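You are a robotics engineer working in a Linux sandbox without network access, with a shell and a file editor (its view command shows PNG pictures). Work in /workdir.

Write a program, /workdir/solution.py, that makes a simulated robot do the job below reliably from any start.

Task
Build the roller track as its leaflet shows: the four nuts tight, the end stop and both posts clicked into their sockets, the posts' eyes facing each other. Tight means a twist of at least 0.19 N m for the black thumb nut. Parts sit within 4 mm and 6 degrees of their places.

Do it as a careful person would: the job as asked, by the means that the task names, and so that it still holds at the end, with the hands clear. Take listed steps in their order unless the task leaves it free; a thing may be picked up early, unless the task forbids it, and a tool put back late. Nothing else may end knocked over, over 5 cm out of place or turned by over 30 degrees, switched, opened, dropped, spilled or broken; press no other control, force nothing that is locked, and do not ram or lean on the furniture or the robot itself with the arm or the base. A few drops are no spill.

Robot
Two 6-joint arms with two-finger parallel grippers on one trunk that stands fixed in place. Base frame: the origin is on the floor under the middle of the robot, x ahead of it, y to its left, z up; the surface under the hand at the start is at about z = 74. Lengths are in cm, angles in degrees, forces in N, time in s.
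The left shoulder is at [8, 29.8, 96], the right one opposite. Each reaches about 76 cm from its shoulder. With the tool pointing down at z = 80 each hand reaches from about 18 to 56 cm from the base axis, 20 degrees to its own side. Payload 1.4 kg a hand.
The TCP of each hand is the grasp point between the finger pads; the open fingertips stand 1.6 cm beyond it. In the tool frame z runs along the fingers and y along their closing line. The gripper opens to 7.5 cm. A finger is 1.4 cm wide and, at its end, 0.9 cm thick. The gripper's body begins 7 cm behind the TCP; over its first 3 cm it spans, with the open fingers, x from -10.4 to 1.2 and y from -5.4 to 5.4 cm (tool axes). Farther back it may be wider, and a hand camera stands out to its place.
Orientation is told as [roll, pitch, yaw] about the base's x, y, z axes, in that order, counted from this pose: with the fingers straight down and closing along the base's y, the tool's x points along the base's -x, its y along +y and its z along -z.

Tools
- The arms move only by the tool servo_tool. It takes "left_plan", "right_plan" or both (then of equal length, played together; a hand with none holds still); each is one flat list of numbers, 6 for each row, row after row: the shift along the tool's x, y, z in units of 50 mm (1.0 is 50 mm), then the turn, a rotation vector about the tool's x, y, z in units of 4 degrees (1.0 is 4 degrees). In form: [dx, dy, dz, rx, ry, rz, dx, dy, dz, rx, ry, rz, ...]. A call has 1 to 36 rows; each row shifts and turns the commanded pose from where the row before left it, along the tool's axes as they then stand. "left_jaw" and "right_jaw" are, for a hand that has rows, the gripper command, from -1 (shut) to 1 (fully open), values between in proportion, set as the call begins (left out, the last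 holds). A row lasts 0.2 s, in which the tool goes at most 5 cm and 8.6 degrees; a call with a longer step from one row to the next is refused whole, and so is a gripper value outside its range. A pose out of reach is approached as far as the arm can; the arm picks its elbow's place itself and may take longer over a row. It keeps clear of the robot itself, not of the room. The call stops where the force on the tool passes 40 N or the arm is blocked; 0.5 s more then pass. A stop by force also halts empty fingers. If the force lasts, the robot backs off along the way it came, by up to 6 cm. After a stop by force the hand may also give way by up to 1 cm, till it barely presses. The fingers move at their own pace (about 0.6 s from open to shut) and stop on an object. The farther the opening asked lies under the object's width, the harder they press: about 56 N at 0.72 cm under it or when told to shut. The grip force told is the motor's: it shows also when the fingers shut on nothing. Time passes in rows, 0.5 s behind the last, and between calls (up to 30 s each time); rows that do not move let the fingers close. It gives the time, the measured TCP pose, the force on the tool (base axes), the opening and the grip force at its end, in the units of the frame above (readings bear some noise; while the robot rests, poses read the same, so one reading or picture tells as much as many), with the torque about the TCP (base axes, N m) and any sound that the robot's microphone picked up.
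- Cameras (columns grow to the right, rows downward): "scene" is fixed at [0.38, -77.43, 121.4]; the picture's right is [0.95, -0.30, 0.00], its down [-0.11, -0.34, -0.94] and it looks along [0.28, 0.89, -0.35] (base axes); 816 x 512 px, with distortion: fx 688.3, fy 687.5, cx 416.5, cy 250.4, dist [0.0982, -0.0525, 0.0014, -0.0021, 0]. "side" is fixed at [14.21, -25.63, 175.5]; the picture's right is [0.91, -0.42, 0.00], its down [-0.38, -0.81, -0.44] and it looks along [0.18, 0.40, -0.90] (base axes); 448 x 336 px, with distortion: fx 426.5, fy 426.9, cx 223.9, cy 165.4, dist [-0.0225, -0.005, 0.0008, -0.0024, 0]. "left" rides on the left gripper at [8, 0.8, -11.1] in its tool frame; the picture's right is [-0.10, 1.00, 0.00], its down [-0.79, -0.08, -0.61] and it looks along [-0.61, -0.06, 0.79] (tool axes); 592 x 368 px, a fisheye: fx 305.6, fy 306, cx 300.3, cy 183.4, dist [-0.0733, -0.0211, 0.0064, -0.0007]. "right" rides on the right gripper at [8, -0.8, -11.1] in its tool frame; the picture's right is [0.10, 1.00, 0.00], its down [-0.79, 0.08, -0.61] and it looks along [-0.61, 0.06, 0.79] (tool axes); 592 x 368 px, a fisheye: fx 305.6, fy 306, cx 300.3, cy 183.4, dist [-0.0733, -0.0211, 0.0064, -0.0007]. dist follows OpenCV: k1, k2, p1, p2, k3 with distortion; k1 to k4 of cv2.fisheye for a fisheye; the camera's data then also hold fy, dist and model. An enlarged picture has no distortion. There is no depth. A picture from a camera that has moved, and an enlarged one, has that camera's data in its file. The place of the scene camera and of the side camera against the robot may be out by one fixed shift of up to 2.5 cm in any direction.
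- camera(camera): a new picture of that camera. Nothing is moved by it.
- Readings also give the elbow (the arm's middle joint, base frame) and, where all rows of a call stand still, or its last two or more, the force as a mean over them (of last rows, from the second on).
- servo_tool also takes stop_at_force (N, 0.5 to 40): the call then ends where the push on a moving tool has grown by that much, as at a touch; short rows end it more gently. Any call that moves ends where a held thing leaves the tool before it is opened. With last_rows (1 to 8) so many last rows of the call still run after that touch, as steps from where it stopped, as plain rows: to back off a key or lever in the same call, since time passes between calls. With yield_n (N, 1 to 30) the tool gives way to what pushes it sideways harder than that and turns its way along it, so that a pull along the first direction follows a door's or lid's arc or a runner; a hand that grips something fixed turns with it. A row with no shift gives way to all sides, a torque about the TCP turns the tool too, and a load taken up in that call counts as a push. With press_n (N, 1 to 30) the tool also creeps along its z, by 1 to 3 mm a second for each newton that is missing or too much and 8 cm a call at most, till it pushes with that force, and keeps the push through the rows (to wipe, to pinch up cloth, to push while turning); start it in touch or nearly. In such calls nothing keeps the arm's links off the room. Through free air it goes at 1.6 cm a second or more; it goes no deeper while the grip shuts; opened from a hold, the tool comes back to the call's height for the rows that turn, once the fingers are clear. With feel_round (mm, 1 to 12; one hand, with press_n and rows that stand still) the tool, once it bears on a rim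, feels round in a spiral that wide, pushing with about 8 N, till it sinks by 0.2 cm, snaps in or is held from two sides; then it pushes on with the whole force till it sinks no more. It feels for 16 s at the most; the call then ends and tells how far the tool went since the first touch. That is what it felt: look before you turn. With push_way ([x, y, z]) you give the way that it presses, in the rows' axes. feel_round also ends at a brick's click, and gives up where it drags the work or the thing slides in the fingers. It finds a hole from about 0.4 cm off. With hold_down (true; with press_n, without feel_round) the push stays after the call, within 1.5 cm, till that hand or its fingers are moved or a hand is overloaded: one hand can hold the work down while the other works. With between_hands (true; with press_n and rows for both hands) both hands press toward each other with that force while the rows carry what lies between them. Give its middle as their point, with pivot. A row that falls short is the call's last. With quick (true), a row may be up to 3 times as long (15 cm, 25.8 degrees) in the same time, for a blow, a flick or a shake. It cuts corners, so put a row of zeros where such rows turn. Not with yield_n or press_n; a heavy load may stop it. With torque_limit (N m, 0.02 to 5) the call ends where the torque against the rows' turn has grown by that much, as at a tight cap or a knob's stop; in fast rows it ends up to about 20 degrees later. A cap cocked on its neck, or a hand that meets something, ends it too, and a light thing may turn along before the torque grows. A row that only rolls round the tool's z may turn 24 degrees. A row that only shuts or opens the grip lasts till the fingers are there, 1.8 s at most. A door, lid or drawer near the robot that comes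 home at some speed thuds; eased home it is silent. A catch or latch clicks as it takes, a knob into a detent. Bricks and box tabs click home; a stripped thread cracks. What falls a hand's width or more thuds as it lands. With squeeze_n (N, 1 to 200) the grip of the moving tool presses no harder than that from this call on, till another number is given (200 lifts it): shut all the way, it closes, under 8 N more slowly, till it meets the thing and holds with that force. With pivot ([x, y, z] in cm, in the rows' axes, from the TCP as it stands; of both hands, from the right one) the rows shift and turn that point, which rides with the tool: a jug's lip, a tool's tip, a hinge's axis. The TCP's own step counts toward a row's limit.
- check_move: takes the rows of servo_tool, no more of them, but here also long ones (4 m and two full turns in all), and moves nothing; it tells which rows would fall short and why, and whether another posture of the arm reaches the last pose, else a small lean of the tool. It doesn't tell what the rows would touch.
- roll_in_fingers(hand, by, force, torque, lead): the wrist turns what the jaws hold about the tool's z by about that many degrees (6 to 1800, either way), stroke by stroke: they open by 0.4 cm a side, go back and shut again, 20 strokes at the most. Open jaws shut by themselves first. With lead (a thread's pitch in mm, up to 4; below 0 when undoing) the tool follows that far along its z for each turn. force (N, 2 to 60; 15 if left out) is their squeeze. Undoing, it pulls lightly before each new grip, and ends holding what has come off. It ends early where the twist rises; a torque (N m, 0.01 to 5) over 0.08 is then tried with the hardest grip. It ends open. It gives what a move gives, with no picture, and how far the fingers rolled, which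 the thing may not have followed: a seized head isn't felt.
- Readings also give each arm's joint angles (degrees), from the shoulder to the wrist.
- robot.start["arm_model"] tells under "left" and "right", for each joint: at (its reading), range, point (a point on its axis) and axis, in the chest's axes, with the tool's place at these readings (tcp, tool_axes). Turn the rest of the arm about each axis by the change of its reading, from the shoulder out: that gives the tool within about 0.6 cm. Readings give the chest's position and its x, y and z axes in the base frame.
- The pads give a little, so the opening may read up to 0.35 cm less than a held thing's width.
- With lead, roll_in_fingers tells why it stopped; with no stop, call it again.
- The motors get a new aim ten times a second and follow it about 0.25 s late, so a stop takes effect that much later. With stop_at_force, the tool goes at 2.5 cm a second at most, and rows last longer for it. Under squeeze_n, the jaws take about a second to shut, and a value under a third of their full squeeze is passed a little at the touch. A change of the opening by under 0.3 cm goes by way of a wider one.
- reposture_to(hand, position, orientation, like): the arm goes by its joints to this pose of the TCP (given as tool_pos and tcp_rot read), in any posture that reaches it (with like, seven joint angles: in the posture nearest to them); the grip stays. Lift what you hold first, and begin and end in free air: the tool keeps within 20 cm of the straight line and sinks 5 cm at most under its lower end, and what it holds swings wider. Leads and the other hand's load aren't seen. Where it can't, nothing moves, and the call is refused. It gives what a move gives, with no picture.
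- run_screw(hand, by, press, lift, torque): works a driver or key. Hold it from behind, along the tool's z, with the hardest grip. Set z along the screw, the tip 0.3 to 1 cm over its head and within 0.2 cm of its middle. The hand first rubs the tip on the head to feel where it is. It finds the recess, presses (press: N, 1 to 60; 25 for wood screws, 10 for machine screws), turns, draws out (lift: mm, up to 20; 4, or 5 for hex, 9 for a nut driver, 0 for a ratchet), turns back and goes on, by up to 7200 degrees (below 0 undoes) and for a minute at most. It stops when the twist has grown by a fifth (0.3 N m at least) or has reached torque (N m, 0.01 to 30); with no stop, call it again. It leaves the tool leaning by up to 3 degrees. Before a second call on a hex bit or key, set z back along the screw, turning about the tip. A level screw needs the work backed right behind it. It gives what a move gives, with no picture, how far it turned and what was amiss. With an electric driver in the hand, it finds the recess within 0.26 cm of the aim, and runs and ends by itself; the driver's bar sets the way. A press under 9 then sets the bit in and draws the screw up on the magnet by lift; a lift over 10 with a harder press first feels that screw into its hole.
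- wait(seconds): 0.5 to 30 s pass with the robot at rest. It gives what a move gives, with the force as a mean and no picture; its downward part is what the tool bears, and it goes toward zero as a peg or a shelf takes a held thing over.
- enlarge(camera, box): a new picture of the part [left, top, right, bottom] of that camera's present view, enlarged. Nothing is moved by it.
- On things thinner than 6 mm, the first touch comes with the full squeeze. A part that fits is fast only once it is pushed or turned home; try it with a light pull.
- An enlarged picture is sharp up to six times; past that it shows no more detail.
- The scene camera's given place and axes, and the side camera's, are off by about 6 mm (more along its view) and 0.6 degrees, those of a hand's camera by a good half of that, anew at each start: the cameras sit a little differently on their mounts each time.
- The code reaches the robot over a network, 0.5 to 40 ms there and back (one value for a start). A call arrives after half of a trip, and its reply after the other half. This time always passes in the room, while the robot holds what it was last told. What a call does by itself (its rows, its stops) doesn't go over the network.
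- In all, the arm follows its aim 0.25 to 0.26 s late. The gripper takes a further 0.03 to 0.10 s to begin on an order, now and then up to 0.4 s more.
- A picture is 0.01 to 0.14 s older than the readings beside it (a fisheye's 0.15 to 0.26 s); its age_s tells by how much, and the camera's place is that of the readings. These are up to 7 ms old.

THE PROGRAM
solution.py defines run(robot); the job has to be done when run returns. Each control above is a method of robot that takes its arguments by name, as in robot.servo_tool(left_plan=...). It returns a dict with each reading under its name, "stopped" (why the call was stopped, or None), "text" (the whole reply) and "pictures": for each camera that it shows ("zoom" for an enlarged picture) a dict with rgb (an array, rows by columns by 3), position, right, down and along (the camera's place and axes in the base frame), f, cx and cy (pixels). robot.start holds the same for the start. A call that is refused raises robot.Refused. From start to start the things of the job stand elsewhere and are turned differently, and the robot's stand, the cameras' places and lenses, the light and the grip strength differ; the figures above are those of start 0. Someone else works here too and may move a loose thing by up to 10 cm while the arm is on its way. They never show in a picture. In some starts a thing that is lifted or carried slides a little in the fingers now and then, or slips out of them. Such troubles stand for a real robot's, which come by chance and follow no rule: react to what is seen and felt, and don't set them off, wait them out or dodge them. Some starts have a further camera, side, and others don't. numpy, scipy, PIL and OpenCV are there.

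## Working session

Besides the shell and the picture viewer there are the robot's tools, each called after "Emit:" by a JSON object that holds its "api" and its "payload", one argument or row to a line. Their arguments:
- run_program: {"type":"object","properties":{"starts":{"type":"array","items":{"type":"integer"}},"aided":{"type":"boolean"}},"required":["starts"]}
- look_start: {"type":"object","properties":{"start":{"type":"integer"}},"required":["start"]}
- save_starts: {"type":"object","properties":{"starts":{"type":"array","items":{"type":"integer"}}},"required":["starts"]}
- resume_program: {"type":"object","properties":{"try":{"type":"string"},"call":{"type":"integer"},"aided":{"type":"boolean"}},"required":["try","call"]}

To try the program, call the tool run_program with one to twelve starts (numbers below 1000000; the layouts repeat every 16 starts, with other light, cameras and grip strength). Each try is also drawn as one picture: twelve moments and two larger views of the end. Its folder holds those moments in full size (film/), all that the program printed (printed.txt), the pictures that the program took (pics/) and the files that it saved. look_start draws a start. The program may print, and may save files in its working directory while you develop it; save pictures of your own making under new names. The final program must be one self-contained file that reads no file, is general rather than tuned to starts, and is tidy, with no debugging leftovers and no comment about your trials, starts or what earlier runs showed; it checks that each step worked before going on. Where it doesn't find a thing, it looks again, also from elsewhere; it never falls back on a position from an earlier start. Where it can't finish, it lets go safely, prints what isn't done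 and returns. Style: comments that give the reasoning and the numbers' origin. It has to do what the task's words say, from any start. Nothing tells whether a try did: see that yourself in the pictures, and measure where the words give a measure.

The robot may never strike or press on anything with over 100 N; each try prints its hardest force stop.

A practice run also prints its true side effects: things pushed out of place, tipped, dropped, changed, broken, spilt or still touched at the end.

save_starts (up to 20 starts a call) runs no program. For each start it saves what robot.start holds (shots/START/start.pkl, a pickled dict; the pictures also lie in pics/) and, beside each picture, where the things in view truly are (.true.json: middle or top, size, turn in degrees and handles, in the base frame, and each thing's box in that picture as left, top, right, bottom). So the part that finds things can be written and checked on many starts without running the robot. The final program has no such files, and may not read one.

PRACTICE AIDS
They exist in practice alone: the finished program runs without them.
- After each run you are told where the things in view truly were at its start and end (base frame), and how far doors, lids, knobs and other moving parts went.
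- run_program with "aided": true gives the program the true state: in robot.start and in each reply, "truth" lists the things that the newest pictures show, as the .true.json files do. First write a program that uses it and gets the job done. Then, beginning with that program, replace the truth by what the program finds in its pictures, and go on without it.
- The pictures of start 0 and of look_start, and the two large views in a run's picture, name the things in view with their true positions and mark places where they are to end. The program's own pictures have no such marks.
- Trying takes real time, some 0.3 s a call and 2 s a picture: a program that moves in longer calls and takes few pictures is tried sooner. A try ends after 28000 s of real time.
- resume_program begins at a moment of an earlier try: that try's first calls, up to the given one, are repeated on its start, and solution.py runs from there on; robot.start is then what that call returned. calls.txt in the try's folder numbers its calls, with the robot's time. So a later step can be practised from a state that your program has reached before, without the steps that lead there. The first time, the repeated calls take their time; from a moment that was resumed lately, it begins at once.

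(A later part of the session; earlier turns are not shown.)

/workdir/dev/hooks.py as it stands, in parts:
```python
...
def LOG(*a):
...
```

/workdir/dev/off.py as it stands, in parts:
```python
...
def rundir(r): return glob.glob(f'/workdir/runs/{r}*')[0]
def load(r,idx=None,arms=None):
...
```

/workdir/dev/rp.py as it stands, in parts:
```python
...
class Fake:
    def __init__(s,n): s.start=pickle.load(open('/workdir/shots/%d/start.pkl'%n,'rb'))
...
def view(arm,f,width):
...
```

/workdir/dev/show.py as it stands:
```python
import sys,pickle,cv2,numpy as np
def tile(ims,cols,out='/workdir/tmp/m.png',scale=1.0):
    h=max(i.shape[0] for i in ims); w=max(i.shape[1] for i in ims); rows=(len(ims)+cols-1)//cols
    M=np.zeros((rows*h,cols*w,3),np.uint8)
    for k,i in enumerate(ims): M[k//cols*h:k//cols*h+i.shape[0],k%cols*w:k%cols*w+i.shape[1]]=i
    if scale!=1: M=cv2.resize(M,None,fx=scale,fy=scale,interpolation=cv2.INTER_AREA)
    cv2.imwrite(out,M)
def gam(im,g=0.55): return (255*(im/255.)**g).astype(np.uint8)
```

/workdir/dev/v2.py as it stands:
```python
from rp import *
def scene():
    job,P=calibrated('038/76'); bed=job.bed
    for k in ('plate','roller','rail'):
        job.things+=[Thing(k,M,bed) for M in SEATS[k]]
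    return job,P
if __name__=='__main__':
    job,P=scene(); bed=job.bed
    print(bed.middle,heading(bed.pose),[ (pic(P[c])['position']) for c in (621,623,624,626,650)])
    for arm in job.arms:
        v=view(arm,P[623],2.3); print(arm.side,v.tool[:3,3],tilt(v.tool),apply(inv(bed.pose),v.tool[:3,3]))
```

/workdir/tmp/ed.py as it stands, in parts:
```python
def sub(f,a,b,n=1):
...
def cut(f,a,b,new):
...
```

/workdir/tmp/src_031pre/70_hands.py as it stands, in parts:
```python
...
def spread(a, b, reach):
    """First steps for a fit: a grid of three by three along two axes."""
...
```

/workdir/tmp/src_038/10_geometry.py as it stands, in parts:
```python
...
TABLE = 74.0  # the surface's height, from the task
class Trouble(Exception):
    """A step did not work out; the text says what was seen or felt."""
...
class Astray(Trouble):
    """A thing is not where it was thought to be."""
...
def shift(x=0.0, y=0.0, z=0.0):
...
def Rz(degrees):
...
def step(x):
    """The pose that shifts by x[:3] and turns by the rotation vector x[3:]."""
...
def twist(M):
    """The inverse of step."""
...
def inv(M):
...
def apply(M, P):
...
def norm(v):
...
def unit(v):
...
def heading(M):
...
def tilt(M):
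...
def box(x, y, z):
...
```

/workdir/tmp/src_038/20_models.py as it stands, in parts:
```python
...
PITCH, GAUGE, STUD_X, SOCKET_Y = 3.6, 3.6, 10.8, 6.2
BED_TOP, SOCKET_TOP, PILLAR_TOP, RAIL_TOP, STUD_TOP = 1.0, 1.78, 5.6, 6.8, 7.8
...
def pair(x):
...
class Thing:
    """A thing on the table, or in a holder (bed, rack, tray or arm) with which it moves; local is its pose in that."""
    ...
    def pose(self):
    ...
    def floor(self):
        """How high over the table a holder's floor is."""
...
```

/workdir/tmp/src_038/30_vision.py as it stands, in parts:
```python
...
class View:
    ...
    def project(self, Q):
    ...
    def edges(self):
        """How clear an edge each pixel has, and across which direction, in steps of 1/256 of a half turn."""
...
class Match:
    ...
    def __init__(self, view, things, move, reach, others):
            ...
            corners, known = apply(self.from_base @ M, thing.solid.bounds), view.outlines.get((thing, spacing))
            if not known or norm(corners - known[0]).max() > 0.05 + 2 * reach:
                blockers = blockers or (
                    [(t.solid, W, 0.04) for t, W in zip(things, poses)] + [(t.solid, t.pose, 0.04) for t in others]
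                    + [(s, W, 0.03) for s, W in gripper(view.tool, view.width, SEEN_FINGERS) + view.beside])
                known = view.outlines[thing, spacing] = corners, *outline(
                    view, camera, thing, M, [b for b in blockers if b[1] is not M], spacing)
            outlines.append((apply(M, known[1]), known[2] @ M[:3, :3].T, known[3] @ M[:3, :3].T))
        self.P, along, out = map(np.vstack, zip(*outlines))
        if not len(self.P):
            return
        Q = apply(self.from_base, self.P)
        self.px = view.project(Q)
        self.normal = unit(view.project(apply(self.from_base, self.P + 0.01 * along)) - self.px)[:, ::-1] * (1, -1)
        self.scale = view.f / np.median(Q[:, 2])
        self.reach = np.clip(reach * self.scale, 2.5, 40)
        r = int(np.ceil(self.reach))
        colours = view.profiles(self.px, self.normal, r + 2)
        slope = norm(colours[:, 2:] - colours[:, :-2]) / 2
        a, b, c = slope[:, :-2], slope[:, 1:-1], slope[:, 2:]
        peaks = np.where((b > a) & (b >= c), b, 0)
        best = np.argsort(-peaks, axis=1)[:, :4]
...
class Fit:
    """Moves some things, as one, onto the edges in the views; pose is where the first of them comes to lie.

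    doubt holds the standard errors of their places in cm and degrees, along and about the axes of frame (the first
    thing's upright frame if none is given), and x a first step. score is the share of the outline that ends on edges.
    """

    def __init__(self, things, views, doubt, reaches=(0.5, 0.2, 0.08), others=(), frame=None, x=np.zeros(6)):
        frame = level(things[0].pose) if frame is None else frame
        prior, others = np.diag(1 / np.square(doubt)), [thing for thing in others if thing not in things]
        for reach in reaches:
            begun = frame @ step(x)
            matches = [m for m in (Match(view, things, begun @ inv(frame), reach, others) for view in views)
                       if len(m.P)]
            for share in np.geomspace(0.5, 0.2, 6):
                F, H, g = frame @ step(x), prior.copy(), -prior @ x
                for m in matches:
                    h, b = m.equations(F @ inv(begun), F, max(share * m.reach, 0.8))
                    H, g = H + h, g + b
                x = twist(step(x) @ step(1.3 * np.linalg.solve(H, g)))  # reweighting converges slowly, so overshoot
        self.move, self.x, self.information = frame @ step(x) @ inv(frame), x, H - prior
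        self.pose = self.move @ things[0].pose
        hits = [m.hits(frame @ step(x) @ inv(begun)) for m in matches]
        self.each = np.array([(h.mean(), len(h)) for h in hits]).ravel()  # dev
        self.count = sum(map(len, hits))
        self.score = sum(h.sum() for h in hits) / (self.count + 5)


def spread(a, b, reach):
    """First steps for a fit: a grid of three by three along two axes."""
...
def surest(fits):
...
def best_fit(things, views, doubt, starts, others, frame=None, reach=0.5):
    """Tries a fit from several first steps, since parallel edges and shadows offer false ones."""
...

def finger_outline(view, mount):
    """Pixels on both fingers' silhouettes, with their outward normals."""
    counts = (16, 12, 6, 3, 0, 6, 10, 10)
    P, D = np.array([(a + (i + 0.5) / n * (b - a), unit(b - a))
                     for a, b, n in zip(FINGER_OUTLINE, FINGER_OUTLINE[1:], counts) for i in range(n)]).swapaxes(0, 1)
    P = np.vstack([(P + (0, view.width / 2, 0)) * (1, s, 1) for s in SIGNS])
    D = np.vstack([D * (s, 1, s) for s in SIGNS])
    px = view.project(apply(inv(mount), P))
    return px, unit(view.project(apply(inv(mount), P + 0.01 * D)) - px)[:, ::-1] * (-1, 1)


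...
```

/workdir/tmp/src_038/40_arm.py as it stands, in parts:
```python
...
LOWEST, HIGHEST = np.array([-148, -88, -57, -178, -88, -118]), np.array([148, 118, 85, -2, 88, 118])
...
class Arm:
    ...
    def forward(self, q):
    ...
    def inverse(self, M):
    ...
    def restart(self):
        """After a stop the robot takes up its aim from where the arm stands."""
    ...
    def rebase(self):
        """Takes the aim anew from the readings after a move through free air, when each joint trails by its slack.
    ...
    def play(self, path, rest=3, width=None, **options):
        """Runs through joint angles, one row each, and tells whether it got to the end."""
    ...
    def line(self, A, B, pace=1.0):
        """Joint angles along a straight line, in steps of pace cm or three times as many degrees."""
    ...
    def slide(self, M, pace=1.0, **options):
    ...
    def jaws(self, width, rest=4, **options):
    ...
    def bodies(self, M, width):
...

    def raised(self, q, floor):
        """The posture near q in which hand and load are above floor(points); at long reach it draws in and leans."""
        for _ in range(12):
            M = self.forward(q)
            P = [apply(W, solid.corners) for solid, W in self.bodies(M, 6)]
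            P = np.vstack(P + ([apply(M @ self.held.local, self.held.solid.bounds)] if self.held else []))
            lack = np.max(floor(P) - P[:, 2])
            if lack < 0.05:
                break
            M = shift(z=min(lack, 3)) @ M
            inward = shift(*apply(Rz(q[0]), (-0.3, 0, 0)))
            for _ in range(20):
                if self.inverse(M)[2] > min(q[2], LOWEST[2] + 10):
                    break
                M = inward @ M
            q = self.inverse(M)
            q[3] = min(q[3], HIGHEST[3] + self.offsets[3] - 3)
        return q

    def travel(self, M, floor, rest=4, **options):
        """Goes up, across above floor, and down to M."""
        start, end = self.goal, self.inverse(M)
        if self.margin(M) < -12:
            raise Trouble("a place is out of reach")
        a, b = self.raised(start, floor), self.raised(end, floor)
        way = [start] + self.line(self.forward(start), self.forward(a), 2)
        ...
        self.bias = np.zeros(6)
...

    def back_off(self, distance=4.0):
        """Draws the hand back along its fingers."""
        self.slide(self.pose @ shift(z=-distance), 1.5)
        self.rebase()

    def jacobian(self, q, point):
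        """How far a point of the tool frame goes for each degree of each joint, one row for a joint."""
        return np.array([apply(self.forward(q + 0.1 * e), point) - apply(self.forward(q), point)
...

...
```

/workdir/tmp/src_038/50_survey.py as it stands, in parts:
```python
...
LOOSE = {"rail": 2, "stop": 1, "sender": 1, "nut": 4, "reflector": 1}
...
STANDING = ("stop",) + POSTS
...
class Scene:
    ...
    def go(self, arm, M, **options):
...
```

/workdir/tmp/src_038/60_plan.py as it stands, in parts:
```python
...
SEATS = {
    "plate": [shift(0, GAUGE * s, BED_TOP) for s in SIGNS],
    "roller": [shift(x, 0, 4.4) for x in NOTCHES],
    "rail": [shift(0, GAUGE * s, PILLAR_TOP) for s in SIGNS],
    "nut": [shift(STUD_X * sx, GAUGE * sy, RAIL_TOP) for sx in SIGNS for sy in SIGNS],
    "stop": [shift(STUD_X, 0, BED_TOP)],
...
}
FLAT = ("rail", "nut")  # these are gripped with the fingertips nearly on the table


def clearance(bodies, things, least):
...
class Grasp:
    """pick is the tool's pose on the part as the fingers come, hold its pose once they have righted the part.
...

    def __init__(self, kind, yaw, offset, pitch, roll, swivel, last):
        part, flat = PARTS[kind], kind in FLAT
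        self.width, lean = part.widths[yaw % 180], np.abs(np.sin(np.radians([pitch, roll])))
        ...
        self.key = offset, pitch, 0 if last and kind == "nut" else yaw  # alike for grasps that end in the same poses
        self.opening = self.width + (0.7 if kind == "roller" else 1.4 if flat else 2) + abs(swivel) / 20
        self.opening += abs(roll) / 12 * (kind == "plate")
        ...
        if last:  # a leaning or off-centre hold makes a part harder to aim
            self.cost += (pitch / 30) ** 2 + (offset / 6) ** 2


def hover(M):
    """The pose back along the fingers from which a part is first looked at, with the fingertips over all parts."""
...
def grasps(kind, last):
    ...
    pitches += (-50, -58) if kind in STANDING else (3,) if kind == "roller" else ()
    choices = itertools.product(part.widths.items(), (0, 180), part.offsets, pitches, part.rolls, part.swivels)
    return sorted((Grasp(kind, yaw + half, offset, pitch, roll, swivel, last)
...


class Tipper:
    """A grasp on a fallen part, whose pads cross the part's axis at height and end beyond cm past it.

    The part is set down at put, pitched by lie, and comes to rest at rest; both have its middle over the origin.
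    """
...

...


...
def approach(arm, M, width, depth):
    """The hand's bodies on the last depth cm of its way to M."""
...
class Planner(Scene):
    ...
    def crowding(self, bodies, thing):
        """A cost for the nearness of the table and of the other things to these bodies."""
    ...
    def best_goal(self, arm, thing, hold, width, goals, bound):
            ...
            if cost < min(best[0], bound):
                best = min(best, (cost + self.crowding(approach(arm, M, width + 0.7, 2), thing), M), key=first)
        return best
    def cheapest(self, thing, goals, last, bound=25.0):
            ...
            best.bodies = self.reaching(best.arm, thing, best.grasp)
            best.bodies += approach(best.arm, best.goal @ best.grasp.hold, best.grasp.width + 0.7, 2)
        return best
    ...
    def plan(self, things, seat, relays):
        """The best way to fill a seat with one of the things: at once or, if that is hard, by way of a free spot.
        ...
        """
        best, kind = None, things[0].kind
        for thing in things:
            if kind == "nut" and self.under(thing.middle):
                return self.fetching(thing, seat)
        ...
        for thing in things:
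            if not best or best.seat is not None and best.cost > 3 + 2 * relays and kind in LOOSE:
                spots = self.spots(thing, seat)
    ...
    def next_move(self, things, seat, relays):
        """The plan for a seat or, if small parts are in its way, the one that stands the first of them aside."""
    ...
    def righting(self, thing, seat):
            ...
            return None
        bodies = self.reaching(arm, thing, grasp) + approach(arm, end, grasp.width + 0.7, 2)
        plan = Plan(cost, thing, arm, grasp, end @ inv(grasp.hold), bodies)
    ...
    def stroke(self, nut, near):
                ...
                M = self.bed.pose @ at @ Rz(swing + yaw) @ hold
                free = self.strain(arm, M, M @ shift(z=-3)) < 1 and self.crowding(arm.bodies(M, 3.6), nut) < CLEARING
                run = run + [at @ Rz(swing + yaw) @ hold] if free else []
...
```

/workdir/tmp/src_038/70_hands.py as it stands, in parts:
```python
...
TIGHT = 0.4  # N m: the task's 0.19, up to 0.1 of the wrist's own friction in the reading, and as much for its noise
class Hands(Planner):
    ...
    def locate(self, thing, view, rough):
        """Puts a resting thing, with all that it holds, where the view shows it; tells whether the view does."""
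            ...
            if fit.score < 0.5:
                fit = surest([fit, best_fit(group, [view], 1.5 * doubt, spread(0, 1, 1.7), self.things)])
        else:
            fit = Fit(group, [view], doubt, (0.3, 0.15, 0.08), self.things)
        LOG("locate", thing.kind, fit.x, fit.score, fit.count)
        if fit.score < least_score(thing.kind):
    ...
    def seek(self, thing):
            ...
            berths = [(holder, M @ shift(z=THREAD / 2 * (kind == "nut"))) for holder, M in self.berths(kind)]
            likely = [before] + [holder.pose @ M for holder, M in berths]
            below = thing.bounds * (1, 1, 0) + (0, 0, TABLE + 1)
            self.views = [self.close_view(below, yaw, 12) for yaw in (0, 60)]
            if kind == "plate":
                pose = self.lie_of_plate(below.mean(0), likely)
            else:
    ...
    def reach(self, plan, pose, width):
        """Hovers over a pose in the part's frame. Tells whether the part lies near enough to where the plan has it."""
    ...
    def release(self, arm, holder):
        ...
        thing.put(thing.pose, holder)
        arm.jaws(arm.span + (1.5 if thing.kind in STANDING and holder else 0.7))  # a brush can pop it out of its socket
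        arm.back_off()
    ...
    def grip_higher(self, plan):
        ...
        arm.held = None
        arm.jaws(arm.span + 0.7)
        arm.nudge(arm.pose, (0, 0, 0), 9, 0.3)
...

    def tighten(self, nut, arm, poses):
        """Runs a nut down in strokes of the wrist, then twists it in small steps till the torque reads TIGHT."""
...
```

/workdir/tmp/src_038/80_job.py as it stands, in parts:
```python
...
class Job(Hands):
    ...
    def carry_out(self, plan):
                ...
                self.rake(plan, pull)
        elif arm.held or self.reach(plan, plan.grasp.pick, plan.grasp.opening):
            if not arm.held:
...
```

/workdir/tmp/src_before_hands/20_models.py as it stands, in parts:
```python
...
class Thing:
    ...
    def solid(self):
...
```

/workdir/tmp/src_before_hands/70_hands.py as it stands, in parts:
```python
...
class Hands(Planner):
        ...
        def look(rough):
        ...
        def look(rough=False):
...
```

View /workdir/tmp/m.png

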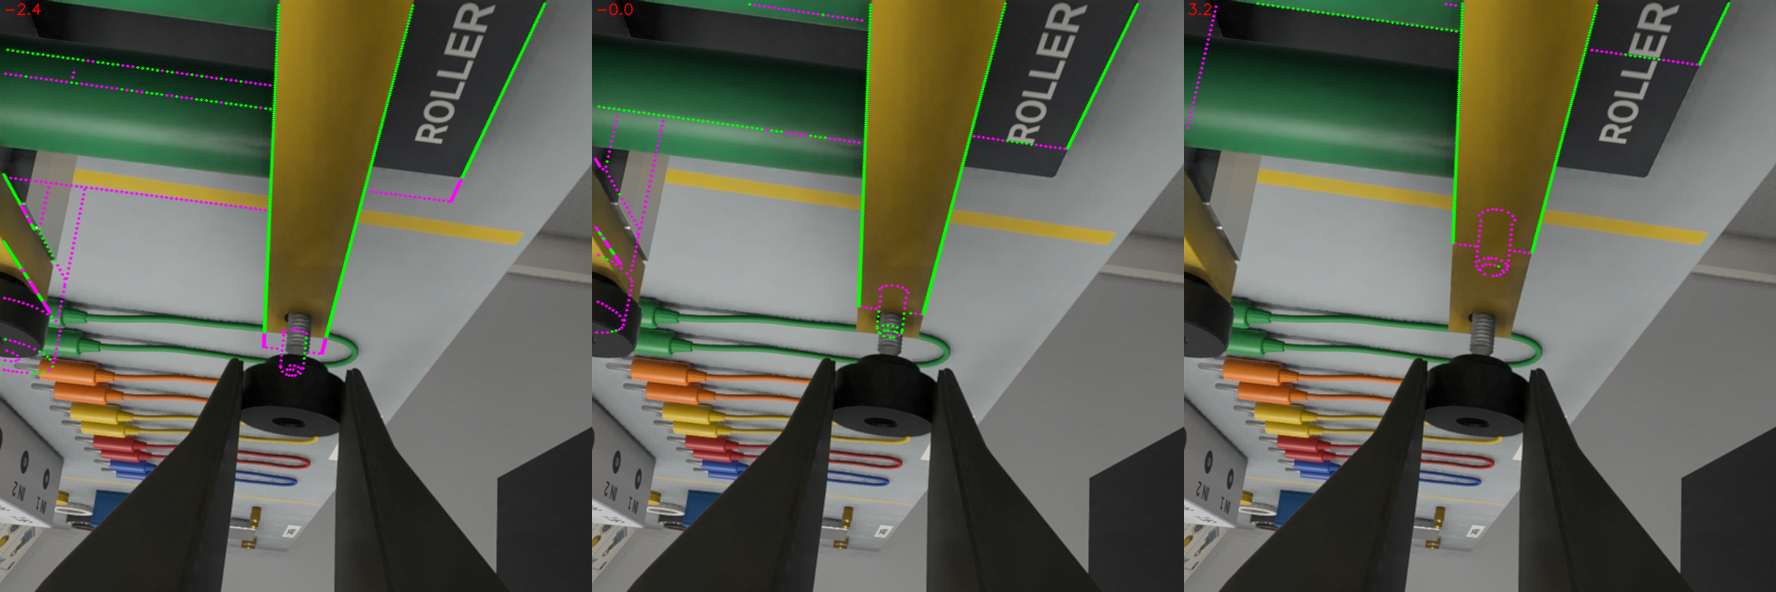

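```bash
cd /workdir; grep -h "PLAN nut" runs/03[2-7]_*/log.txt | awk '{print}' | sed -E 's/.*PLAN nut (left|right) ([0-9.]+).*lean ([0-9]+) ([0-9]+) (-?[0-9]+) (-?[0-9]+)(.*)/\2 \3 \4 \5 \7/' | sort -n | awk '{printf "%s/%s/%s%s  ", $1,$3,$4,(NF>4?"R":"")} END{print ""; print NR}'; ls -d runs/03[0-8]_* | tr '\n' ' '; sed -n 120,190p src/35_search.py; cat tmp/ed.py
```

```text
[154.2/PLAN/nutR  [190.4/PLAN/nutR  [195.3/PLAN/nutR  [199.1/PLAN/nutR  [208.8/PLAN/nutR  [243.4/PLAN/nutR  [250.2/PLAN/nutR  [278.6/PLAN/nutR  [337.2/PLAN/nutR  [352.2/PLAN/nutR  [365.5/PLAN/nutR  [373.4/PLAN/nutR  [379.3/PLAN/nutR  [418.3/PLAN/nutR  [525.4/PLAN/nutR  [542.1/PLAN/nutR  [60.6/PLAN/nutR  [602.3/PLAN/nutR  [626.7/PLAN/nutR  [63.6/PLAN/nutR  [63.9/PLAN/nutR  [633.4/PLAN/nutR  [646.4/PLAN/nutR  [661.1/PLAN/nutR  [663.0/PLAN/nutR  [71.7/PLAN/nutR  [71.9/PLAN/nutR  [726.0/PLAN/nutR  [73.3/PLAN/nutR  [743.4/PLAN/nutR  [772.6/PLAN/nutR  [807.5/PLAN/nutR  [840.8/PLAN/nutR  [860.0/PLAN/nutR  [873.4/PLAN/nutR  0.02/0/0  0.02/0/0  0.02/0/0  0.02/0/0  0.02/0/0  0.02/0/0  0.02/1/0  0.02/1/0  0.02/1/0  0.02/1/0  0.02/0/0  0.02/1/0  0.03/0/0  0.05/1/0  0.07/0/0  0.08/1/0  0.09/0/0  0.09/1/0  0.15/0/0R  0.18/6/0  0.23/1/0  0.25/6/0  0.27/0/0  0.30/0/0  0.31/1/0  0.42/11/0  0.84/6/0  0.89/11/0  0.89/6/0  1.00/1/6  1.03/18/0R  1.12/6/0  1.14/1/0  1.15/0/0  1.17/12/-6  1.19/42/0R  1.32/1/6  1.38/6/6  1.57/0/-6  1.68/18/6R  1.97/12/0  1.99/18/0R  2.05/25/0  2.13/26/0  2.16/33/0  2.21/26/0  2.51/5/6  2.58/6/0  2.71/6/0R  2.94/27/6  3.49/18/0R  3.49/34/-6R  3.55/12/0R  7.09/12/6  
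89
runs/030_start48 runs/030_start49 runs/031_start32 runs/031_start34 runs/031_start35 runs/031_start38 runs/031_start39 runs/031_start40 runs/031_start41 runs/031_start43 runs/031_start44 runs/031_start45 runs/031_start47 runs/031_start50 runs/032_start60 runs/032_start61 runs/032_start62 runs/032_start63 runs/032_start64 runs/032_start65 runs/032_start66 runs/032_start67 runs/032_start68 runs/032_start69 runs/032_start71 runs/032_start72 runs/033_start60 runs/033_start61 runs/033_start62 runs/033_start63 runs/033_start64 runs/033_start65 runs/033_start66 runs/033_start67 runs/033_start68 runs/033_start69 runs/033_start71 runs/033_start72 runs/034_start60 runs/034_start61 runs/034_start62 runs/034_start63 runs/034_start64 runs/034_start65 runs/034_start66 runs/034_start67 runs/034_start68 runs/034_start69 runs/034_start71 runs/034_start72 runs/035_start60 runs/035_start61 runs/035_start62 runs/035_start63 runs/035_start64 runs/035_start66 runs/035_start67 runs/035_start68 runs/035_start71 runs/035_start72 runs/036_start60 runs/036_start61 runs/036_start62 runs/036_start65 runs/036_start66 runs/036_start67 runs/036_start68 runs/036_start69 runs/036_start71 runs/036_start72 runs/037_start60 runs/037_start61 runs/037_start62 runs/037_start65 runs/037_start66 runs/037_start67 runs/037_start68 runs/037_start71 runs/038_start73 runs/038_start74 runs/038_start75 runs/038_start76 runs/038_start77 runs/038_start78 runs/038_start79 runs/038_start80 runs/038_start81 runs/038_start82 runs/038_start83 runs/038_start84     cells = cells[np.argsort(-score)[:min(np.sum(score > 0.3), 6000)]]
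    if not len(cells):
        return []
    span = norm(apply(rest, solid.corners)[:, :2]).max()
    turns = np.linspace(0, period, int(np.radians(period) * span / grid / 1.2) + 1, endpoint=False)
    best, scores = np.zeros((0, 4, 4)), np.zeros(0)
    for angle in turns:
        poses = np.tile(Rz(angle) @ rest, (len(cells), 1, 1))
        poses[:, :3, 3] += cells
        best, scores = np.r_[best, poses], np.r_[scores, colour_score(groups, poses, views, spread)]
        keep = np.argsort(-scores)[:400 if kind in PAINT or span > 5 else 6000]  # small grey things are told by edges
        best, scores = best[keep], scores[keep]
    scores *= np.concatenate([edge_score(solid, best[i:i + 1000], views, 0.55 * grid + spread)
                              for i in range(0, len(best), 1000)]).clip(0.01)
    found = []
    while len(found) < count and scores.max() > 0:
        found.append(best[scores.argmax()])
        scores[norm(best[:, :3, 3] - found[-1][:3, 3]) < min(span, 2.0) + 0.2] = 0
    return found


def lengthwise(rail, view, others):
    """How far a rail's colour lies along it from where it is thought to be, which its long edges cannot tell."""
    marks, steps = box(np.arange(-24, 24, 0.25), [0], [0.55]), np.arange(-12, 12.1, 0.25)
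    P, eye = apply(rail.pose, marks), view.pose[:3, 3]
    at, seen = lookup(view, apply(inv(view.pose), P))
    for other in others:
        seen &= ~other.solid.hides(apply(inv(other.pose), P), apply(inv(other.pose), eye), 0.3)
    yellow, eye = (view.colour("yellow")[at] / 255 - 0.5) / 2 * seen, apply(inv(rail.pose), eye)
    gains = np.array([yellow @ rail.solid.hides(marks - (x, 0, 0), eye - (x, 0, 0)) for x in steps])
    gains -= gains[steps == 0]  # in cm of the line that come to have the right colour
    best = np.argmax(gains - abs(steps) / 5)
    LOG("lengthwise", steps[best], gains[best]) if steps[best] else 0
    return steps[best] if gains[best] > 0.8 else 0


def shown(view, solid, M):
    """The share of a solid that lies in the picture and clear of the gripper."""
    return lookup(view, apply(inv(view.pose) @ M, solid.points))[1].mean()


def vouch(kind, views, guess, others):
    """Fits a candidate in each view that shows it, as the views disagree by millimetres. Gives a score and a pose."""
    solid, looks, fits, hits = SOLIDS[kind], guise(kind, guess), [], []
    for view in views:
        if shown(view, solid, guess) > 0.4:
            fits.append(Fit([Thing(kind, guess)], [view], (0.4, 0.4, 0.05, 0.2, 0.2, 15), (0.6, 0.3, 0.12), others))
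            colour = colour_score(LOOKS[looks][2], fits[-1].pose[None], [view], unseen=1)[0]
            hits.append(fits[-1].score * fits[-1].count * min((2 if kind in PAINT else 1.25) * colour, 1))
    return (sum(hits) / (sum(f.count for f in fits) + 10), fits[np.argmax(hits)].pose) if fits else (0.0, guess)


def eye_forward(post, views, others):
    """The post's pose with its eye along y: of its four quarter turns, that with most of the eye's colour in place."""
    marks = apply(shift(0, 1.18, 7.32) @ Rx(90), drum([(0.2, 0), (0.45, 0)], 8))
    marks = np.vstack([marks, apply(shift(0, 0.98, 7.32) @ Rx(90), drum([(0.7, 0)], 16))])
    colour = "red" if post.kind == "reflector" else "black"
    poses, votes = [post.pose @ Rz(90 * k) for k in range(4)], []
    for M in poses:
        votes.append(0.0)
        for view in views:
            if shown(view, post.solid, M) > 0.4:
                W = Fit([Thing(post.kind, M)], [view], (0.3, 0.3, 0.05, 0.2, 0.2, 4), (0.4, 0.15), others).pose
                Q = apply(inv(view.pose) @ W, marks)
                at, seen = lookup(view, Q)
                seen &= ~post.solid.hides(marks, apply(inv(W), view.pose[:3, 3]))
                votes[-1] += np.sum((view.colour(colour)[at] / 255 - 0.3) * seen * view.f / Q[:, 2])
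    LOG("eye", post.kind, np.array(votes).round())
    return poses[np.argmax(votes)]


def sub(f,a,b,n=1):
    f=f if '/' in f else __import__('glob').glob('/workdir/src/%s*'%f)[0]
    s=open(f).read(); assert s.count(a)>=1,(f,a); open(f,'w').write(s.replace(a,b,n))
def cut(f,a,b,new):
    "replaces from a up to (not including) b"
    f=f if '/' in f else __import__('glob').glob('/workdir/src/%s*'%f)[0]
    s=open(f).read(); i=s.index(a); j=s.index(b,i) if b else len(s); open(f,'w').write(s[:i]+new+s[j:])
```

```bash
cd /workdir; PYTHONPATH=tmp python3 - <<'E'
from ed import *
# --- back_off never raises
cut('40','    def raised(self, q, floor):','    def travel(','''    def drawn_in(self, M, elbow):
        """M, brought toward the arm's foot by up to 6 cm, till the elbow is bent past an angle."""
        inward = shift(*apply(Rz(self.inverse(M)[0]), (-0.3, 0, 0)))
        for _ in range(20):
            if self.inverse(M)[2] > elbow:
                break
            M = inward @ M
        return M

    def raised(self, q, floor):
        """The posture near q in which hand and load are above floor(points); at long reach it draws in and leans."""
        for _ in range(12):
            M = self.forward(q)
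            P = [apply(W, solid.corners) for solid, W in self.bodies(M, 6)]
            P = np.vstack(P + ([apply(M @ self.held.local, self.held.solid.bounds)] if self.held else []))
            lack = np.max(floor(P) - P[:, 2])
            if lack < 0.05:
                break
            q = self.inverse(self.drawn_in(shift(z=min(lack, 3)) @ M, min(q[2], LOWEST[2] + 10)))
            q[3] = min(q[3], HIGHEST[3] + self.offsets[3] - 3)
        return q

''')
cut('40','    def back_off(','    def jacobian(','''    def back_off(self, distance=4.0):
        """Draws the hand back along its fingers. At full reach it turns inward once they are clear of the part."""
        clear, M = (self.pose @ shift(z=-share * distance) for share in (0.6, 1))
        self.play(self.line(self.forward(self.goal), clear, 1.5) + self.line(clear, self.drawn_in(M, LOWEST[2]), 1.7))
        self.rebase()

''')
# --- snug grasp
sub('60','''    def __init__(self, kind, yaw, offset, pitch, roll, swivel, last):
        part, flat''','''    def __init__(self, kind, yaw, offset, pitch, roll, swivel, last, snug=False):
        part, flat''')
sub('60','''            self.cost += (pitch / 30) ** 2 + (offset / 6) ** 2
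''','''            self.cost += (pitch / 30) ** 2 + (offset / 6) ** 2
        if snug:  # a last resort: the fingers open by SNUG alone, and may brush past what stands within that
            self.opening, self.cost = self.width, self.cost + 10
''')
sub('60','''FLAT = ("rail", "nut")  # these are gripped with the fingertips nearly on the table
''','''FLAT = ("rail", "nut")  # these are gripped with the fingertips nearly on the table
SNUG = 0.7  # the least that the fingers open beyond a part's width: twice the error of a hand that has looked at it
''')
sub('60','self.opening = self.width + (0.7 if kind','self.opening = self.width + (SNUG if kind')
cut('60','    choices = itertools.product(part.widths.items()','\n\nclass Tipper','''    choices = itertools.product(part.widths.items(), (0, 180), part.offsets, pitches, part.rolls, part.swivels,
                                (False, True) if kind == "nut" and not last else (False,))
    return sorted((Grasp(kind, yaw + half, offset, pitch, roll, swivel, last, snug)
                   for (yaw, width), half, offset, pitch, roll, swivel, snug in choices
                   if width < 3 or not (roll or swivel)), key=lambda grasp: grasp.cost)
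''')
sub('60','approach(arm, M, width + 0.7, 2)','approach(arm, M, width + SNUG, 2)')
sub('60','best.grasp.width + 0.7, 2)','best.grasp.width + SNUG, 2)')
sub('60','approach(arm, end, grasp.width + 0.7, 2)','approach(arm, end, grasp.width + SNUG, 2)')
sub('70','''arm.jaws(arm.span + (1.5 if thing.kind in STANDING and holder else 0.7))  # a brush can pop it out of its socket''',
 '''arm.jaws(arm.span + (1.5 if thing.kind in STANDING and holder else SNUG))  # a brush can pop it from its socket''')
sub('70','arm.jaws(arm.span + 0.7)','arm.jaws(arm.span + SNUG)')
sub('80','self.reach(plan, plan.grasp.pick, plan.grasp.opening)','self.reach(plan, plan.grasp.pick, max(plan.grasp.opening, plan.grasp.width + SNUG))')
# --- relay for nuts that would be seated with a strong lean
sub('60','''            if not best or best.seat is not None and best.cost > 3 + 2 * relays and kind in LOOSE:''',
'''            if not best or best.seat is not None and best.cost > hard + 2 * relays and kind in LOOSE:''')
sub('60','''        best, kind = None, things[0].kind
''','''        best, kind = None, things[0].kind
        hard = 2 if kind == "nut" else 3  # a hand that leans over a stud at the bed's end sees little of the bed
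''')
# --- bed: slide along the rails
sub('70','''                fit = surest([fit, best_fit(group, [view], 1.5 * doubt, spread(0, 1, 1.7), self.things)])
''','''                fit = surest([fit, best_fit(group, [view], 1.5 * doubt, spread(0, 1, 1.7), self.things)])
            if thing is self.bed:
                fit = best_slide(fit, group, [view], doubt, self.things)
''')
sub('30','''def finger_outline(view, mount):''','''def best_slide(fit, things, views, doubt, others):
    """The fit, or one up to 3 cm along its x that explains clearly more edges than chance (0.3 of them) does.

    Long edges match wherever a thing slides along them, so the score alone is high too where its end leaves the view.
    """
    def explained(fit):
        return fit.count * (fit.score - 0.3)

    slid = [Fit(things, views, doubt, (0.35,), others, x=fit.x + (x, 0, 0, 0, 0, 0)) for x in np.linspace(-3, 3, 10)]
    slid = Fit(things, views, doubt, (0.2, 0.08), others, x=max(slid, key=explained).x)
    return slid if explained(slid) > 1.1 * explained(fit) and slid.score > 0.9 * fit.score else fit


def finger_outline(view, mount):''')
# --- nut on top of a rail
sub('70','''            likely = [before] + [holder.pose @ M for holder, M in berths]
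''','''            likely = [before] + [holder.pose @ M for holder, M in berths]
            if kind == "nut":  # it may have stayed on a rail, beside the place where it was last
                on_rails = [self.bed.pose @ shift(*p) for p in box(np.arange(-9.5, 10), pair(GAUGE), [RAIL_TOP])]
                likely += [M for M in on_rails if norm((M - before)[:3, 3]) < 6]
''')
# --- tightening
cut('70','    def tighten(self, nut, arm, poses):',None,'''    def come_round(self, nut, arm, poses):
        """Puts the open fingers round a nut on its stud. Returns the joint angles of a stroke and of the way back.

        A stroke sinks a little more than the thread's 0.1 cm a turn, to keep the nut on it. The way back is higher,
        so that the fingertips surely pass over the rail.
        """
        self.go(arm, self.bed.pose @ poses[0] @ shift(z=-2.5), width=ROUND_NUT)
        self.locate(self.bed, arm.look(nut.bounds, 4), True)
        arm.slide(shift(z=0.15) @ self.bed.pose @ poses[0])
        return [[arm.inverse(shift(z=z) @ self.bed.pose @ M) for z, M in zip(np.linspace(*heights, len(poses)), poses)]
                for heights in ((0.15, 0), (0.3, 0.5))]

    def twist_home(self, arm, path):
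        """Twists a snug nut in steps that add under 0.1 N m each, as the pads give. Tells whether it got TIGHT."""
        for a, b in zip(path[:7], path[1:]):
            for share in (1 / 3, 2 / 3, 1):
                earlier = arm.torque[2]
                arm.play([a + (b - a) * share], 1)
                LOG("  twist", arm.q[5] - path[0][5], arm.torque, arm.heard)
                if (earlier + arm.torque[2]) / 2 >= TIGHT:
                    return True
        return False

    def tighten(self, nut, arm, poses):
        """Runs a nut down in strokes of the wrist and twists it tight. A hand that has strayed comes to it anew."""
        LOG("stroke", arm.side, len(poses), tilt(poses[0]))
        in_place = snug = tight = False
        for _ in range(8 + 400 // len(poses)):  # the thread takes six turns; this allows nine
            if not in_place:
                path, back = self.come_round(nut, arm, poses)
            arm.jaws(0, 5, squeeze_n=50 if snug else 22)  # at 22 N the fingers ride over the nut's corners near TIGHT
            gripped = arm.width > 1.9
            if not gripped and not in_place:
                raise Astray(nut, "is not on its stud")
            before = arm.torque[2], arm.width, apply(inv(self.bed.pose @ nut.local), arm.pose[:3, 3])  # dev
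            if gripped and snug:
                tight, snug = self.twist_home(arm, path), arm.torque[2] > TIGHT / 2
            elif gripped:
                snug = not arm.play(path[1:], 1, torque_limit=0.22)
            LOG("turn", _, *before, "->", arm.torque[2], apply(inv(self.bed.pose @ nut.local), arm.pose[:3, 3]), arm.force, arm.reply["stopped"], arm.heard)
            arm.jaws(ROUND_NUT)
            arm.restart()
            if tight:
                nut.local = shift(*nut.local[:2, 3], RAIL_TOP)
                return arm.back_off(3)
            if gripped:
                done = np.argmin([abs(q[5] - arm.q[5]) for q in path])
                arm.play(back[done:0:-1] + path[:1], 2)
            LOG("  back", twist(inv(arm.forward(path[0])) @ arm.pose), arm.force)
            in_place = gripped and norm((arm.forward(path[0]) - arm.pose)[:3, 3]) < 1.2  # or else a finger has caught
            if in_place:
                arm.rebase()
                if abs(arm.q - path[0]).max() > 0.5:
                    arm.play(path[:1], 2)
            else:
                arm.back_off(3)
        raise Trouble("the nut does not get tight")


''')
sub('60','self.crowding(arm.bodies(M, 3.6), nut)','self.crowding(arm.bodies(M, ROUND_NUT - 0.2), nut)')
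sub('60','''SNUG = 0.7''','''ROUND_NUT = 4.4  # the opening between two strokes on a nut, when the soft wrist may be a centimetre off
SNUG = 0.7''')
E
tail -c 300 src/70_hands.py | cat -A | tail -4; head -3 src/80_job.py; grep -h " turn " runs/032_start6[0-9]/log.txt | awk 'NR%25==0' | cut -c1-170; cat build.sh
```

```text
                arm.back_off(3)$
        raise Trouble("the nut does not get tight")$
$
$
# ---------------------------------------------------------------------------------------------------------------- job

MOVES, FAILURES = 16, 5  # for one seat; drags, relays and parts in the way can take half of these moves
[1120.2 v159] turn 10 -0.02 2.24 [ 0.11 -0.2   1.78] -> 0.05 [-0.23 -0.18  1.69] [ 1.2 -1.   0.5] None 
[1674.9 v190] turn 8 -0.05 2.29 [-0.12  0.04  1.62] -> 0.02 [0.02 0.14 1.58] [ 0.2 -2.5  0. ] None 
[1156.9 v172] turn 6 0.00 2.25 [-0.1  -0.11  1.66] -> 0.03 [-0.01 -0.18  1.77] [-0.9 -2.2  0.7] None 
[1718.7 v207] turn 4 0.02 2.29 [0.1  0.19 1.86] -> 0.02 [0.31 0.07 1.84] [-0.2 -3.2  3.4] None 
[1046.4 v172] turn 2 -0.03 2.42 [-0.05  0.01  1.76] -> 0.03 [-0.03  0.21  1.65] [0.9 1.6 3. ] None 
[1506.9 v186] turn 13 0.01 2.34 [0.09 0.01 1.74] -> 0.43 [0.1  0.12 1.74] [-0.5 -0.6 -0.3] None 
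[823.8 v143] turn 10 -0.01 2.26 [-0.04 -0.02  1.86] -> 0.03 [0.11 0.07 1.78] [-0.1 -0.9  4. ] None 
[1323.9 v169] turn 7 -0.04 2.25 [ 0.13 -0.09  1.68] -> 0.03 [-0.14 -0.08  1.64] [ 1.  -1.4  2.6] None 
[1097.7 v194] turn 4 -0.06 2.38 [-0.15  0.15  1.8 ] -> 0.04 [-0.12  0.11  1.78] [ 1.5 -1.5  3.4] None 
[1724.7 v238] turn 3 -0.01 2.29 [-0.04 -0.12  1.55] -> 0.05 [ 0.01 -0.22  1.59] [ 2.5 -0.7  0.7] None 
[606.5 v137] turn 2 -0.02 2.41 [ 0.09 -0.12  1.76] -> 0.03 [-0.07 -0.17  1.7 ] [ 0.  -2.5  4.3] None 
[1107.7 v163] turn 0 0.05 2.27 [ 0.04 -0.11  1.81] -> 0.03 [-0.05 -0.15  1.82] [1.6 0.2 4.3] None 
[1562.3 v176] turn 11 -0.03 2.25 [0.1  0.12 1.71] -> 0.12 [ 0.26 -0.11  1.7 ] [ 1.9 -0.7  4.8] None 
[1071.5 v159] turn 9 0.01 2.28 [-0.13 -0.02  1.76] -> 0.03 [-0.17 -0.05  1.76] [ 1.8 -0.6  2.5] None 
[1653.1 v190] turn 8 -0.04 2.25 [ 0.03 -0.05  1.86] -> 0.03 [-0.25 -0.16  1.78] [ 1.3 -2.4  4.6] None 
[1111.4 v158] turn 6 -0.03 2.41 [-0.11  0.02  1.75] -> 0.03 [0.51 0.2  1.71] [-2.1 -1.2  0.7] None 
[1703.8 v192] turn 0 -0.01 2.40 [0.08 0.08 1.68] -> 0.07 [-0.   -0.44  1.66] [ 1.  -2.2  2.9] None 
[1181.6 v220] turn 11 0.01 2.37 [ 0.15 -0.    1.69] -> 0.05 [-0.33 -0.53  1.64] [ 0.  -2.7  1. ] None 
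[1696.9 v247] turn 9 -0.03 2.40 [-0.01  0.02  1.77] -> 0.02 [ 0.   -0.52  1.8 ] [ 1.9 -0.8  0.7] None 
#!/bin/bash
# build.sh [extra dev file...] : development build; build.sh final : the tidy program
cd /workdir
if [ "$1" = final ]; then cat src/*.py | grep -vE '^\s*(LOG|CHECK|HOOK|COMPARE)\(|# dev$' | sed -e :a -e '/^\n*$/{$d;N;ba' -e '}' > solution.py; else
 (echo "import os; os.environ['OMP_NUM_THREADS']=os.environ['OPENBLAS_NUM_THREADS']='1'"; cat src/*.py dev/hooks.py "$@") > solution.py; fi
python3 -m py_compile solution.py
```

```bash
cd /workdir/dev; cat > v4.py <<'E'
from v2 import *
job,P=scene(); bed=job.bed; arm=job.arms[1]
job.things+=[Thing('nut',M,bed) for M in SEATS['nut'][:3]]; B=bed.pose
globals()['LOG']=lambda *a:None
import off; off.LOG=lambda *a:None
for c in (623,626,631,641):
    o=[]
    for x in (-2,-1,0,.5,1,1.5,2,2.5):
        v=view(arm,P[c],2.4); bed.local=B@shift(x); t=time.time(); ok=job.locate(bed,v,True); o.append('%.1f:%.2f'%(x,(inv(B)@bed.pose)[0,3]))
    print(c,o,time.time()-t)
E
cat > v5.py <<'E'
from v1 import *
job,nut,P=scene()
for x in (22.6,22.4,22.2,22,21.8):
    nut.local=shift(x,-5.7,TABLE); t=time.time()
    try:
        p=job.next_move([nut],SEATS['nut'][3],0); print(x,p and (p.cost,p.arm.side,tilt(p.grasp.pick),heading(p.grasp.pick),p.grasp.roll,p.grasp.opening,p.seat is None),time.time()-t)
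    except Trouble as e: print(x,e,time.time()-t)
E
python3 v4.py > ../tmp/a.txt 2>&1 & python3 v5.py; wait; cat ../tmp/a.txt
```

```text
22.6 (14.481329542091101, 'left', 18.942199734020605, 101.94520927816252, -6, 2.4, True) 39.68277144432068
22.4 (14.585293737069078, 'left', 13.396704571266229, 101.27280029298632, -6, 2.4, True) 43.08354353904724
22.2 (14.558671490736243, 'right', 6.000000000000026, -100.00000000000001, 6, 2.4, True) 45.49397349357605
22 (14.5435612245027, 'right', 6.000000000000026, -100.00000000000001, 6, 2.4, True) 44.69225311279297
21.8 (8.148182974314128, 'left', 28.45961263398673, 85.79030295464302, -12, 3.8, False) 38.703890323638916
623 ['-2.0:-0.50', '-1.0:-0.50', '0.0:-0.51', '0.5:-0.51', '1.0:-0.50', '1.5:-0.50', '2.0:-0.50', '2.5:0.69'] 1.6584498882293701
626 ['-2.0:-0.54', '-1.0:-0.54', '0.0:0.00', '0.5:-0.54', '1.0:0.14', '1.5:0.15', '2.0:0.15', '2.5:1.41'] 1.610259771347046
631 ['-2.0:-0.68', '-1.0:-0.68', '0.0:-0.68', '0.5:-0.68', '1.0:0.47', '1.5:0.47', '2.0:0.47', '2.5:0.47'] 2.4696896076202393
641 ['-2.0:-0.49', '-1.0:-0.49', '0.0:-0.49', '0.5:-0.49', '1.0:-0.49', '1.5:-0.49', '2.0:0.65', '2.5:0.66'] 2.0644114017486572
```

```bash
cd /workdir; PYTHONPATH=tmp python3 - <<'E'
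from ed import *
sub('30','''    slid = Fit(things, views, doubt, (0.2, 0.08), others, x=max(slid, key=explained).x)
''','''    slid = max((Fit(things, views, doubt, (0.3, 0.15, 0.08), others, x=rough.x)
                for rough in sorted(slid, key=explained)[-3:]), key=explained)
''')
E
cd dev; cat > v6.py <<'E'
from off import *
import re
for r in sys.argv[1:]:
    L=open(rundir(r)+'/log.txt').read().split('\n'); idx=[]; fresh=False
    for l in L:
        if ' PLAN ' in l: fresh=False
        if ' shut ' in l: fresh=True
        m=re.match(r'\[[\d.]+ v(\d+)\] (locate bed|stroke)',l)
        if m and m.group(2)=='stroke': fresh=True
        elif m and fresh: idx.append(int(m.group(1))); fresh=False
    o=[]
    for v in load(r,set(idx)):
        bed=v.things[0]; group=[bed]+[t for t in v.things if t.holder is bed]; others=[t for t in v.things if t.kind not in('leaflet','panel','stand')]
        doubt=np.array([1,1,.6,.7,.7,.6*np.degrees(1/bed.solid.radius)])*.7
        f=best_fit(group,[v],doubt,spread(0,1,.8),others); t=time.time(); g=best_slide(f,group,[v],doubt,others)
        o.append('%d:%.2f'%(v.index,f.score) if g is f else '**%d %s %.2f %d -> %s %.2f %d**'%(v.index,f.x[:3],f.score,f.count,g.x[:3],g.score,g.count))
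    print(r,' '.join(o),'%.1f'%(time.time()-t),flush=True)
E
(python3 v4.py; timeout 200 python3 v6.py 032_start60 032_start61 032_start62) > ../tmp/a.txt 2>&1 & timeout 260 python3 v6.py 032_start63 032_start64 032_start66 032_start68; wait; cat ../tmp/a.txt
```

```text
032_start63 21:0.79 39:0.76 51:0.75 63:0.70 75:0.73 87:0.67 99:0.69 115:0.74 127:0.71 147:0.79 155:0.67 160:0.67 172:0.70 178:0.74 186:0.83 196:0.68 204:0.84 209:0.76 **223 [ 0.48  0.   -0.28] 0.79 1425 -> [-2.54  0.02 -0.32] 0.72 2020** 237:0.70 1.1
032_start64 22:0.77 34:0.73 46:0.72 58:0.74 70:0.72 82:0.69 94:0.67 106:0.67 123:0.70 135:0.65 143:0.63 148:0.70 156:0.64 161:0.77 169:0.75 186:0.75 194:0.81 199:0.62 229:0.74 254:0.68 1.5
032_start66 21:0.79 33:0.77 45:0.71 57:0.77 69:0.75 81:0.72 93:0.69 105:0.73 117:0.68 129:0.61 137:0.64 142:0.63 150:0.67 155:0.78 163:0.76 168:0.80 176:0.85 181:0.73 195:0.85 209:0.66 274:0.61 1.3
032_start68 21:0.81 33:0.80 45:0.75 57:0.77 69:0.79 81:0.71 93:0.70 105:0.70 125:0.72 137:0.74 145:0.66 150:0.67 158:0.66 161:0.63 166:0.66 174:0.77 184:0.61 192:0.78 197:0.68 211:0.77 226:0.68 1.4
623 ['-2.0:-0.50', '-1.0:-0.50', '0.0:-0.51', '0.5:-0.50', '1.0:-0.50', '1.5:-0.50', '2.0:-0.49', '2.5:0.70'] 1.727536678314209
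626 ['-2.0:-0.54', '-1.0:-0.54', '0.0:0.00', '0.5:-0.54', '1.0:0.63', '1.5:0.63', '2.0:0.63', '2.5:1.84'] 1.8039500713348389
631 ['-2.0:-0.68', '-1.0:-0.68', '0.0:-0.68', '0.5:-0.68', '1.0:0.46', '1.5:0.46', '2.0:0.46', '2.5:0.47'] 2.500859260559082
641 ['-2.0:-0.49', '-1.0:-0.49', '0.0:-0.49', '0.5:-0.49', '1.0:-0.49', '1.5:-0.49', '2.0:0.65', '2.5:0.65'] 2.4899327754974365
032_start60 21:0.79 33:0.79 45:0.77 57:0.73 69:0.70 81:0.68 93:0.69 109:0.77 121:0.67 133:0.83 145:0.68 151:0.62 159:0.78 164:0.60 172:0.73 182:0.57 190:0.76 195:0.69 209:0.87 223:0.66 239:0.69 1.6
032_start61 **21 [0.16 0.05 0.14] 0.56 813 -> [0.33 0.04 0.16] 0.77 793** 33:0.78 45:0.75 57:0.72 69:0.75 81:0.75 93:0.68 105:0.62 117:0.71 151:0.70 159:0.69 164:0.78 172:0.68 178:0.87 194:0.79 199:0.61 207:0.73 212:0.65 231:0.88 245:0.70 1.5
032_start62 21:0.77 0.5
```

```bash
cd /workdir; PYTHONPATH=tmp python3 - <<'E'
from ed import *
cut('30','def best_slide(','def finger_outline(','''def best_slide(fit, things, views, doubt, others):
    """The fit, or one up to 3 cm along its x whose crosswise edges match clearly better, as long ones match anywhere."""
    rough = [Fit(things, views, doubt, (0.35,), others, x=fit.x + (x, 0, 0, 0, 0, 0)) for x in np.linspace(-3, 3, 10)]
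    rough.sort(key=lambda fit: -fit.crosswise)
    slid = max((Fit(things, views, doubt, (0.3, 0.15, 0.08), others, x=near.x) for near in rough[:2]),
               key=lambda fit: fit.crosswise)
    return slid if slid.crosswise > 1.15 * fit.crosswise and slid.score > fit.score - 0.02 else fit


''')
sub('30','self.P, along, out = map','self.P, self.along, out = map')
sub('30','''        self.normal = unit(view.project(apply(self.from_base, self.P + 0.01 * along)) - self.px)[:, ::-1] * (1, -1)''',
'''        self.normal = unit(view.project(apply(self.from_base, self.P + 0.01 * self.along)) - self.px)[:, ::-1] * (1, -1)''')
sub('30','''        self.score = sum(h.sum() for h in hits) / (self.count + 5)
''','''        self.score = sum(h.sum() for h in hits) / (self.count + 5)
        hits = [h[abs(m.along @ frame[:3, 0]) < 0.7] for m, h in zip(matches, hits)]
        self.crosswise = sum(h.sum() for h in hits) / (sum(map(len, hits)) + 50)
''')
sub('30','''thing's upright frame if none is given), and x a first step. score is the share of the outline that ends on edges.
''','''thing's upright frame if none is given), and x a first step. score is the share of the outline that ends on edges,
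    and crosswise the same for those of its lines that run across the frame's x.
''')
E
cd dev; sed -i "s/o.append('%d:%.2f'%(v.index,f.score) if/o.append('%d:%.2f'%(v.index,f.crosswise) if/; s/f.x\[:3\],f.score,f.count,g.x\[:3\],g.score,g.count/f.x[:3],f.crosswise,f.count,g.x[:3],g.crosswise,g.count/" v6.py
(python3 v4.py; timeout 100 python3 v6.py 032_start61 ) > ../tmp/a.txt 2>&1 & timeout 160 python3 v6.py 032_start63 032_start65 032_start67; wait; cat ../tmp/a.txt
```

```text
032_start63 21:0.63 39:0.61 51:0.62 63:0.57 75:0.62 87:0.63 99:0.64 115:0.62 127:0.53 147:0.68 155:0.60 160:0.58 172:0.58 178:0.65 186:0.69 196:0.57 204:0.63 209:0.62 223:0.55 237:0.54 1.0
032_start65 21:0.67 55:0.58 59:0.60 71:0.62 83:0.56 95:0.66 107:0.67 119:0.70 136:0.59 174:0.53 186:0.62 194:0.64 199:0.60 207:0.61 222:0.64 238:0.58 248:0.61 256:0.61 261:0.63 280:0.61 294:0.62 0.8
032_start67 21:0.64 33:0.53 45:0.68 57:0.66 69:0.62 81:0.53 93:0.58 109:0.49 126:0.57 138:0.53 146:0.62 151:0.60 159:0.61 169:0.48 177:0.53 182:0.48 190:0.51 195:0.61 209:0.34 223:0.52 0.7
623 ['-2.0:-0.50', '-1.0:-0.50', '0.0:-0.51', '0.5:-0.50', '1.0:-0.50', '1.5:-0.50', '2.0:-0.49', '2.5:3.72'] 2.199868679046631
626 ['-2.0:-0.54', '-1.0:-0.54', '0.0:0.00', '0.5:-0.54', '1.0:3.07', '1.5:3.01', '2.0:3.01', '2.5:3.07'] 2.5276753902435303
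631 ['-2.0:-0.68', '-1.0:-0.68', '0.0:-0.68', '0.5:-0.68', '1.0:2.91', '1.5:2.92', '2.0:2.92', '2.5:2.92'] 2.317108392715454
641 ['-2.0:-0.49', '-1.0:-0.49', '0.0:-0.49', '0.5:-0.49', '1.0:-0.49', '1.5:-0.49', '2.0:3.10', '2.5:3.11'] 1.974848747253418
032_start61 **21 [0.16 0.05 0.14] 0.31 813 -> [0.33 0.04 0.16] 0.65 796** 33:0.62 45:0.59 57:0.61 69:0.62 81:0.68 93:0.61 105:0.49 117:0.55 151:0.55 159:0.53 164:0.51 172:0.56 178:0.59 194:0.54 199:0.49 207:0.46 212:0.51 231:0.69 245:0.58 0.9
```

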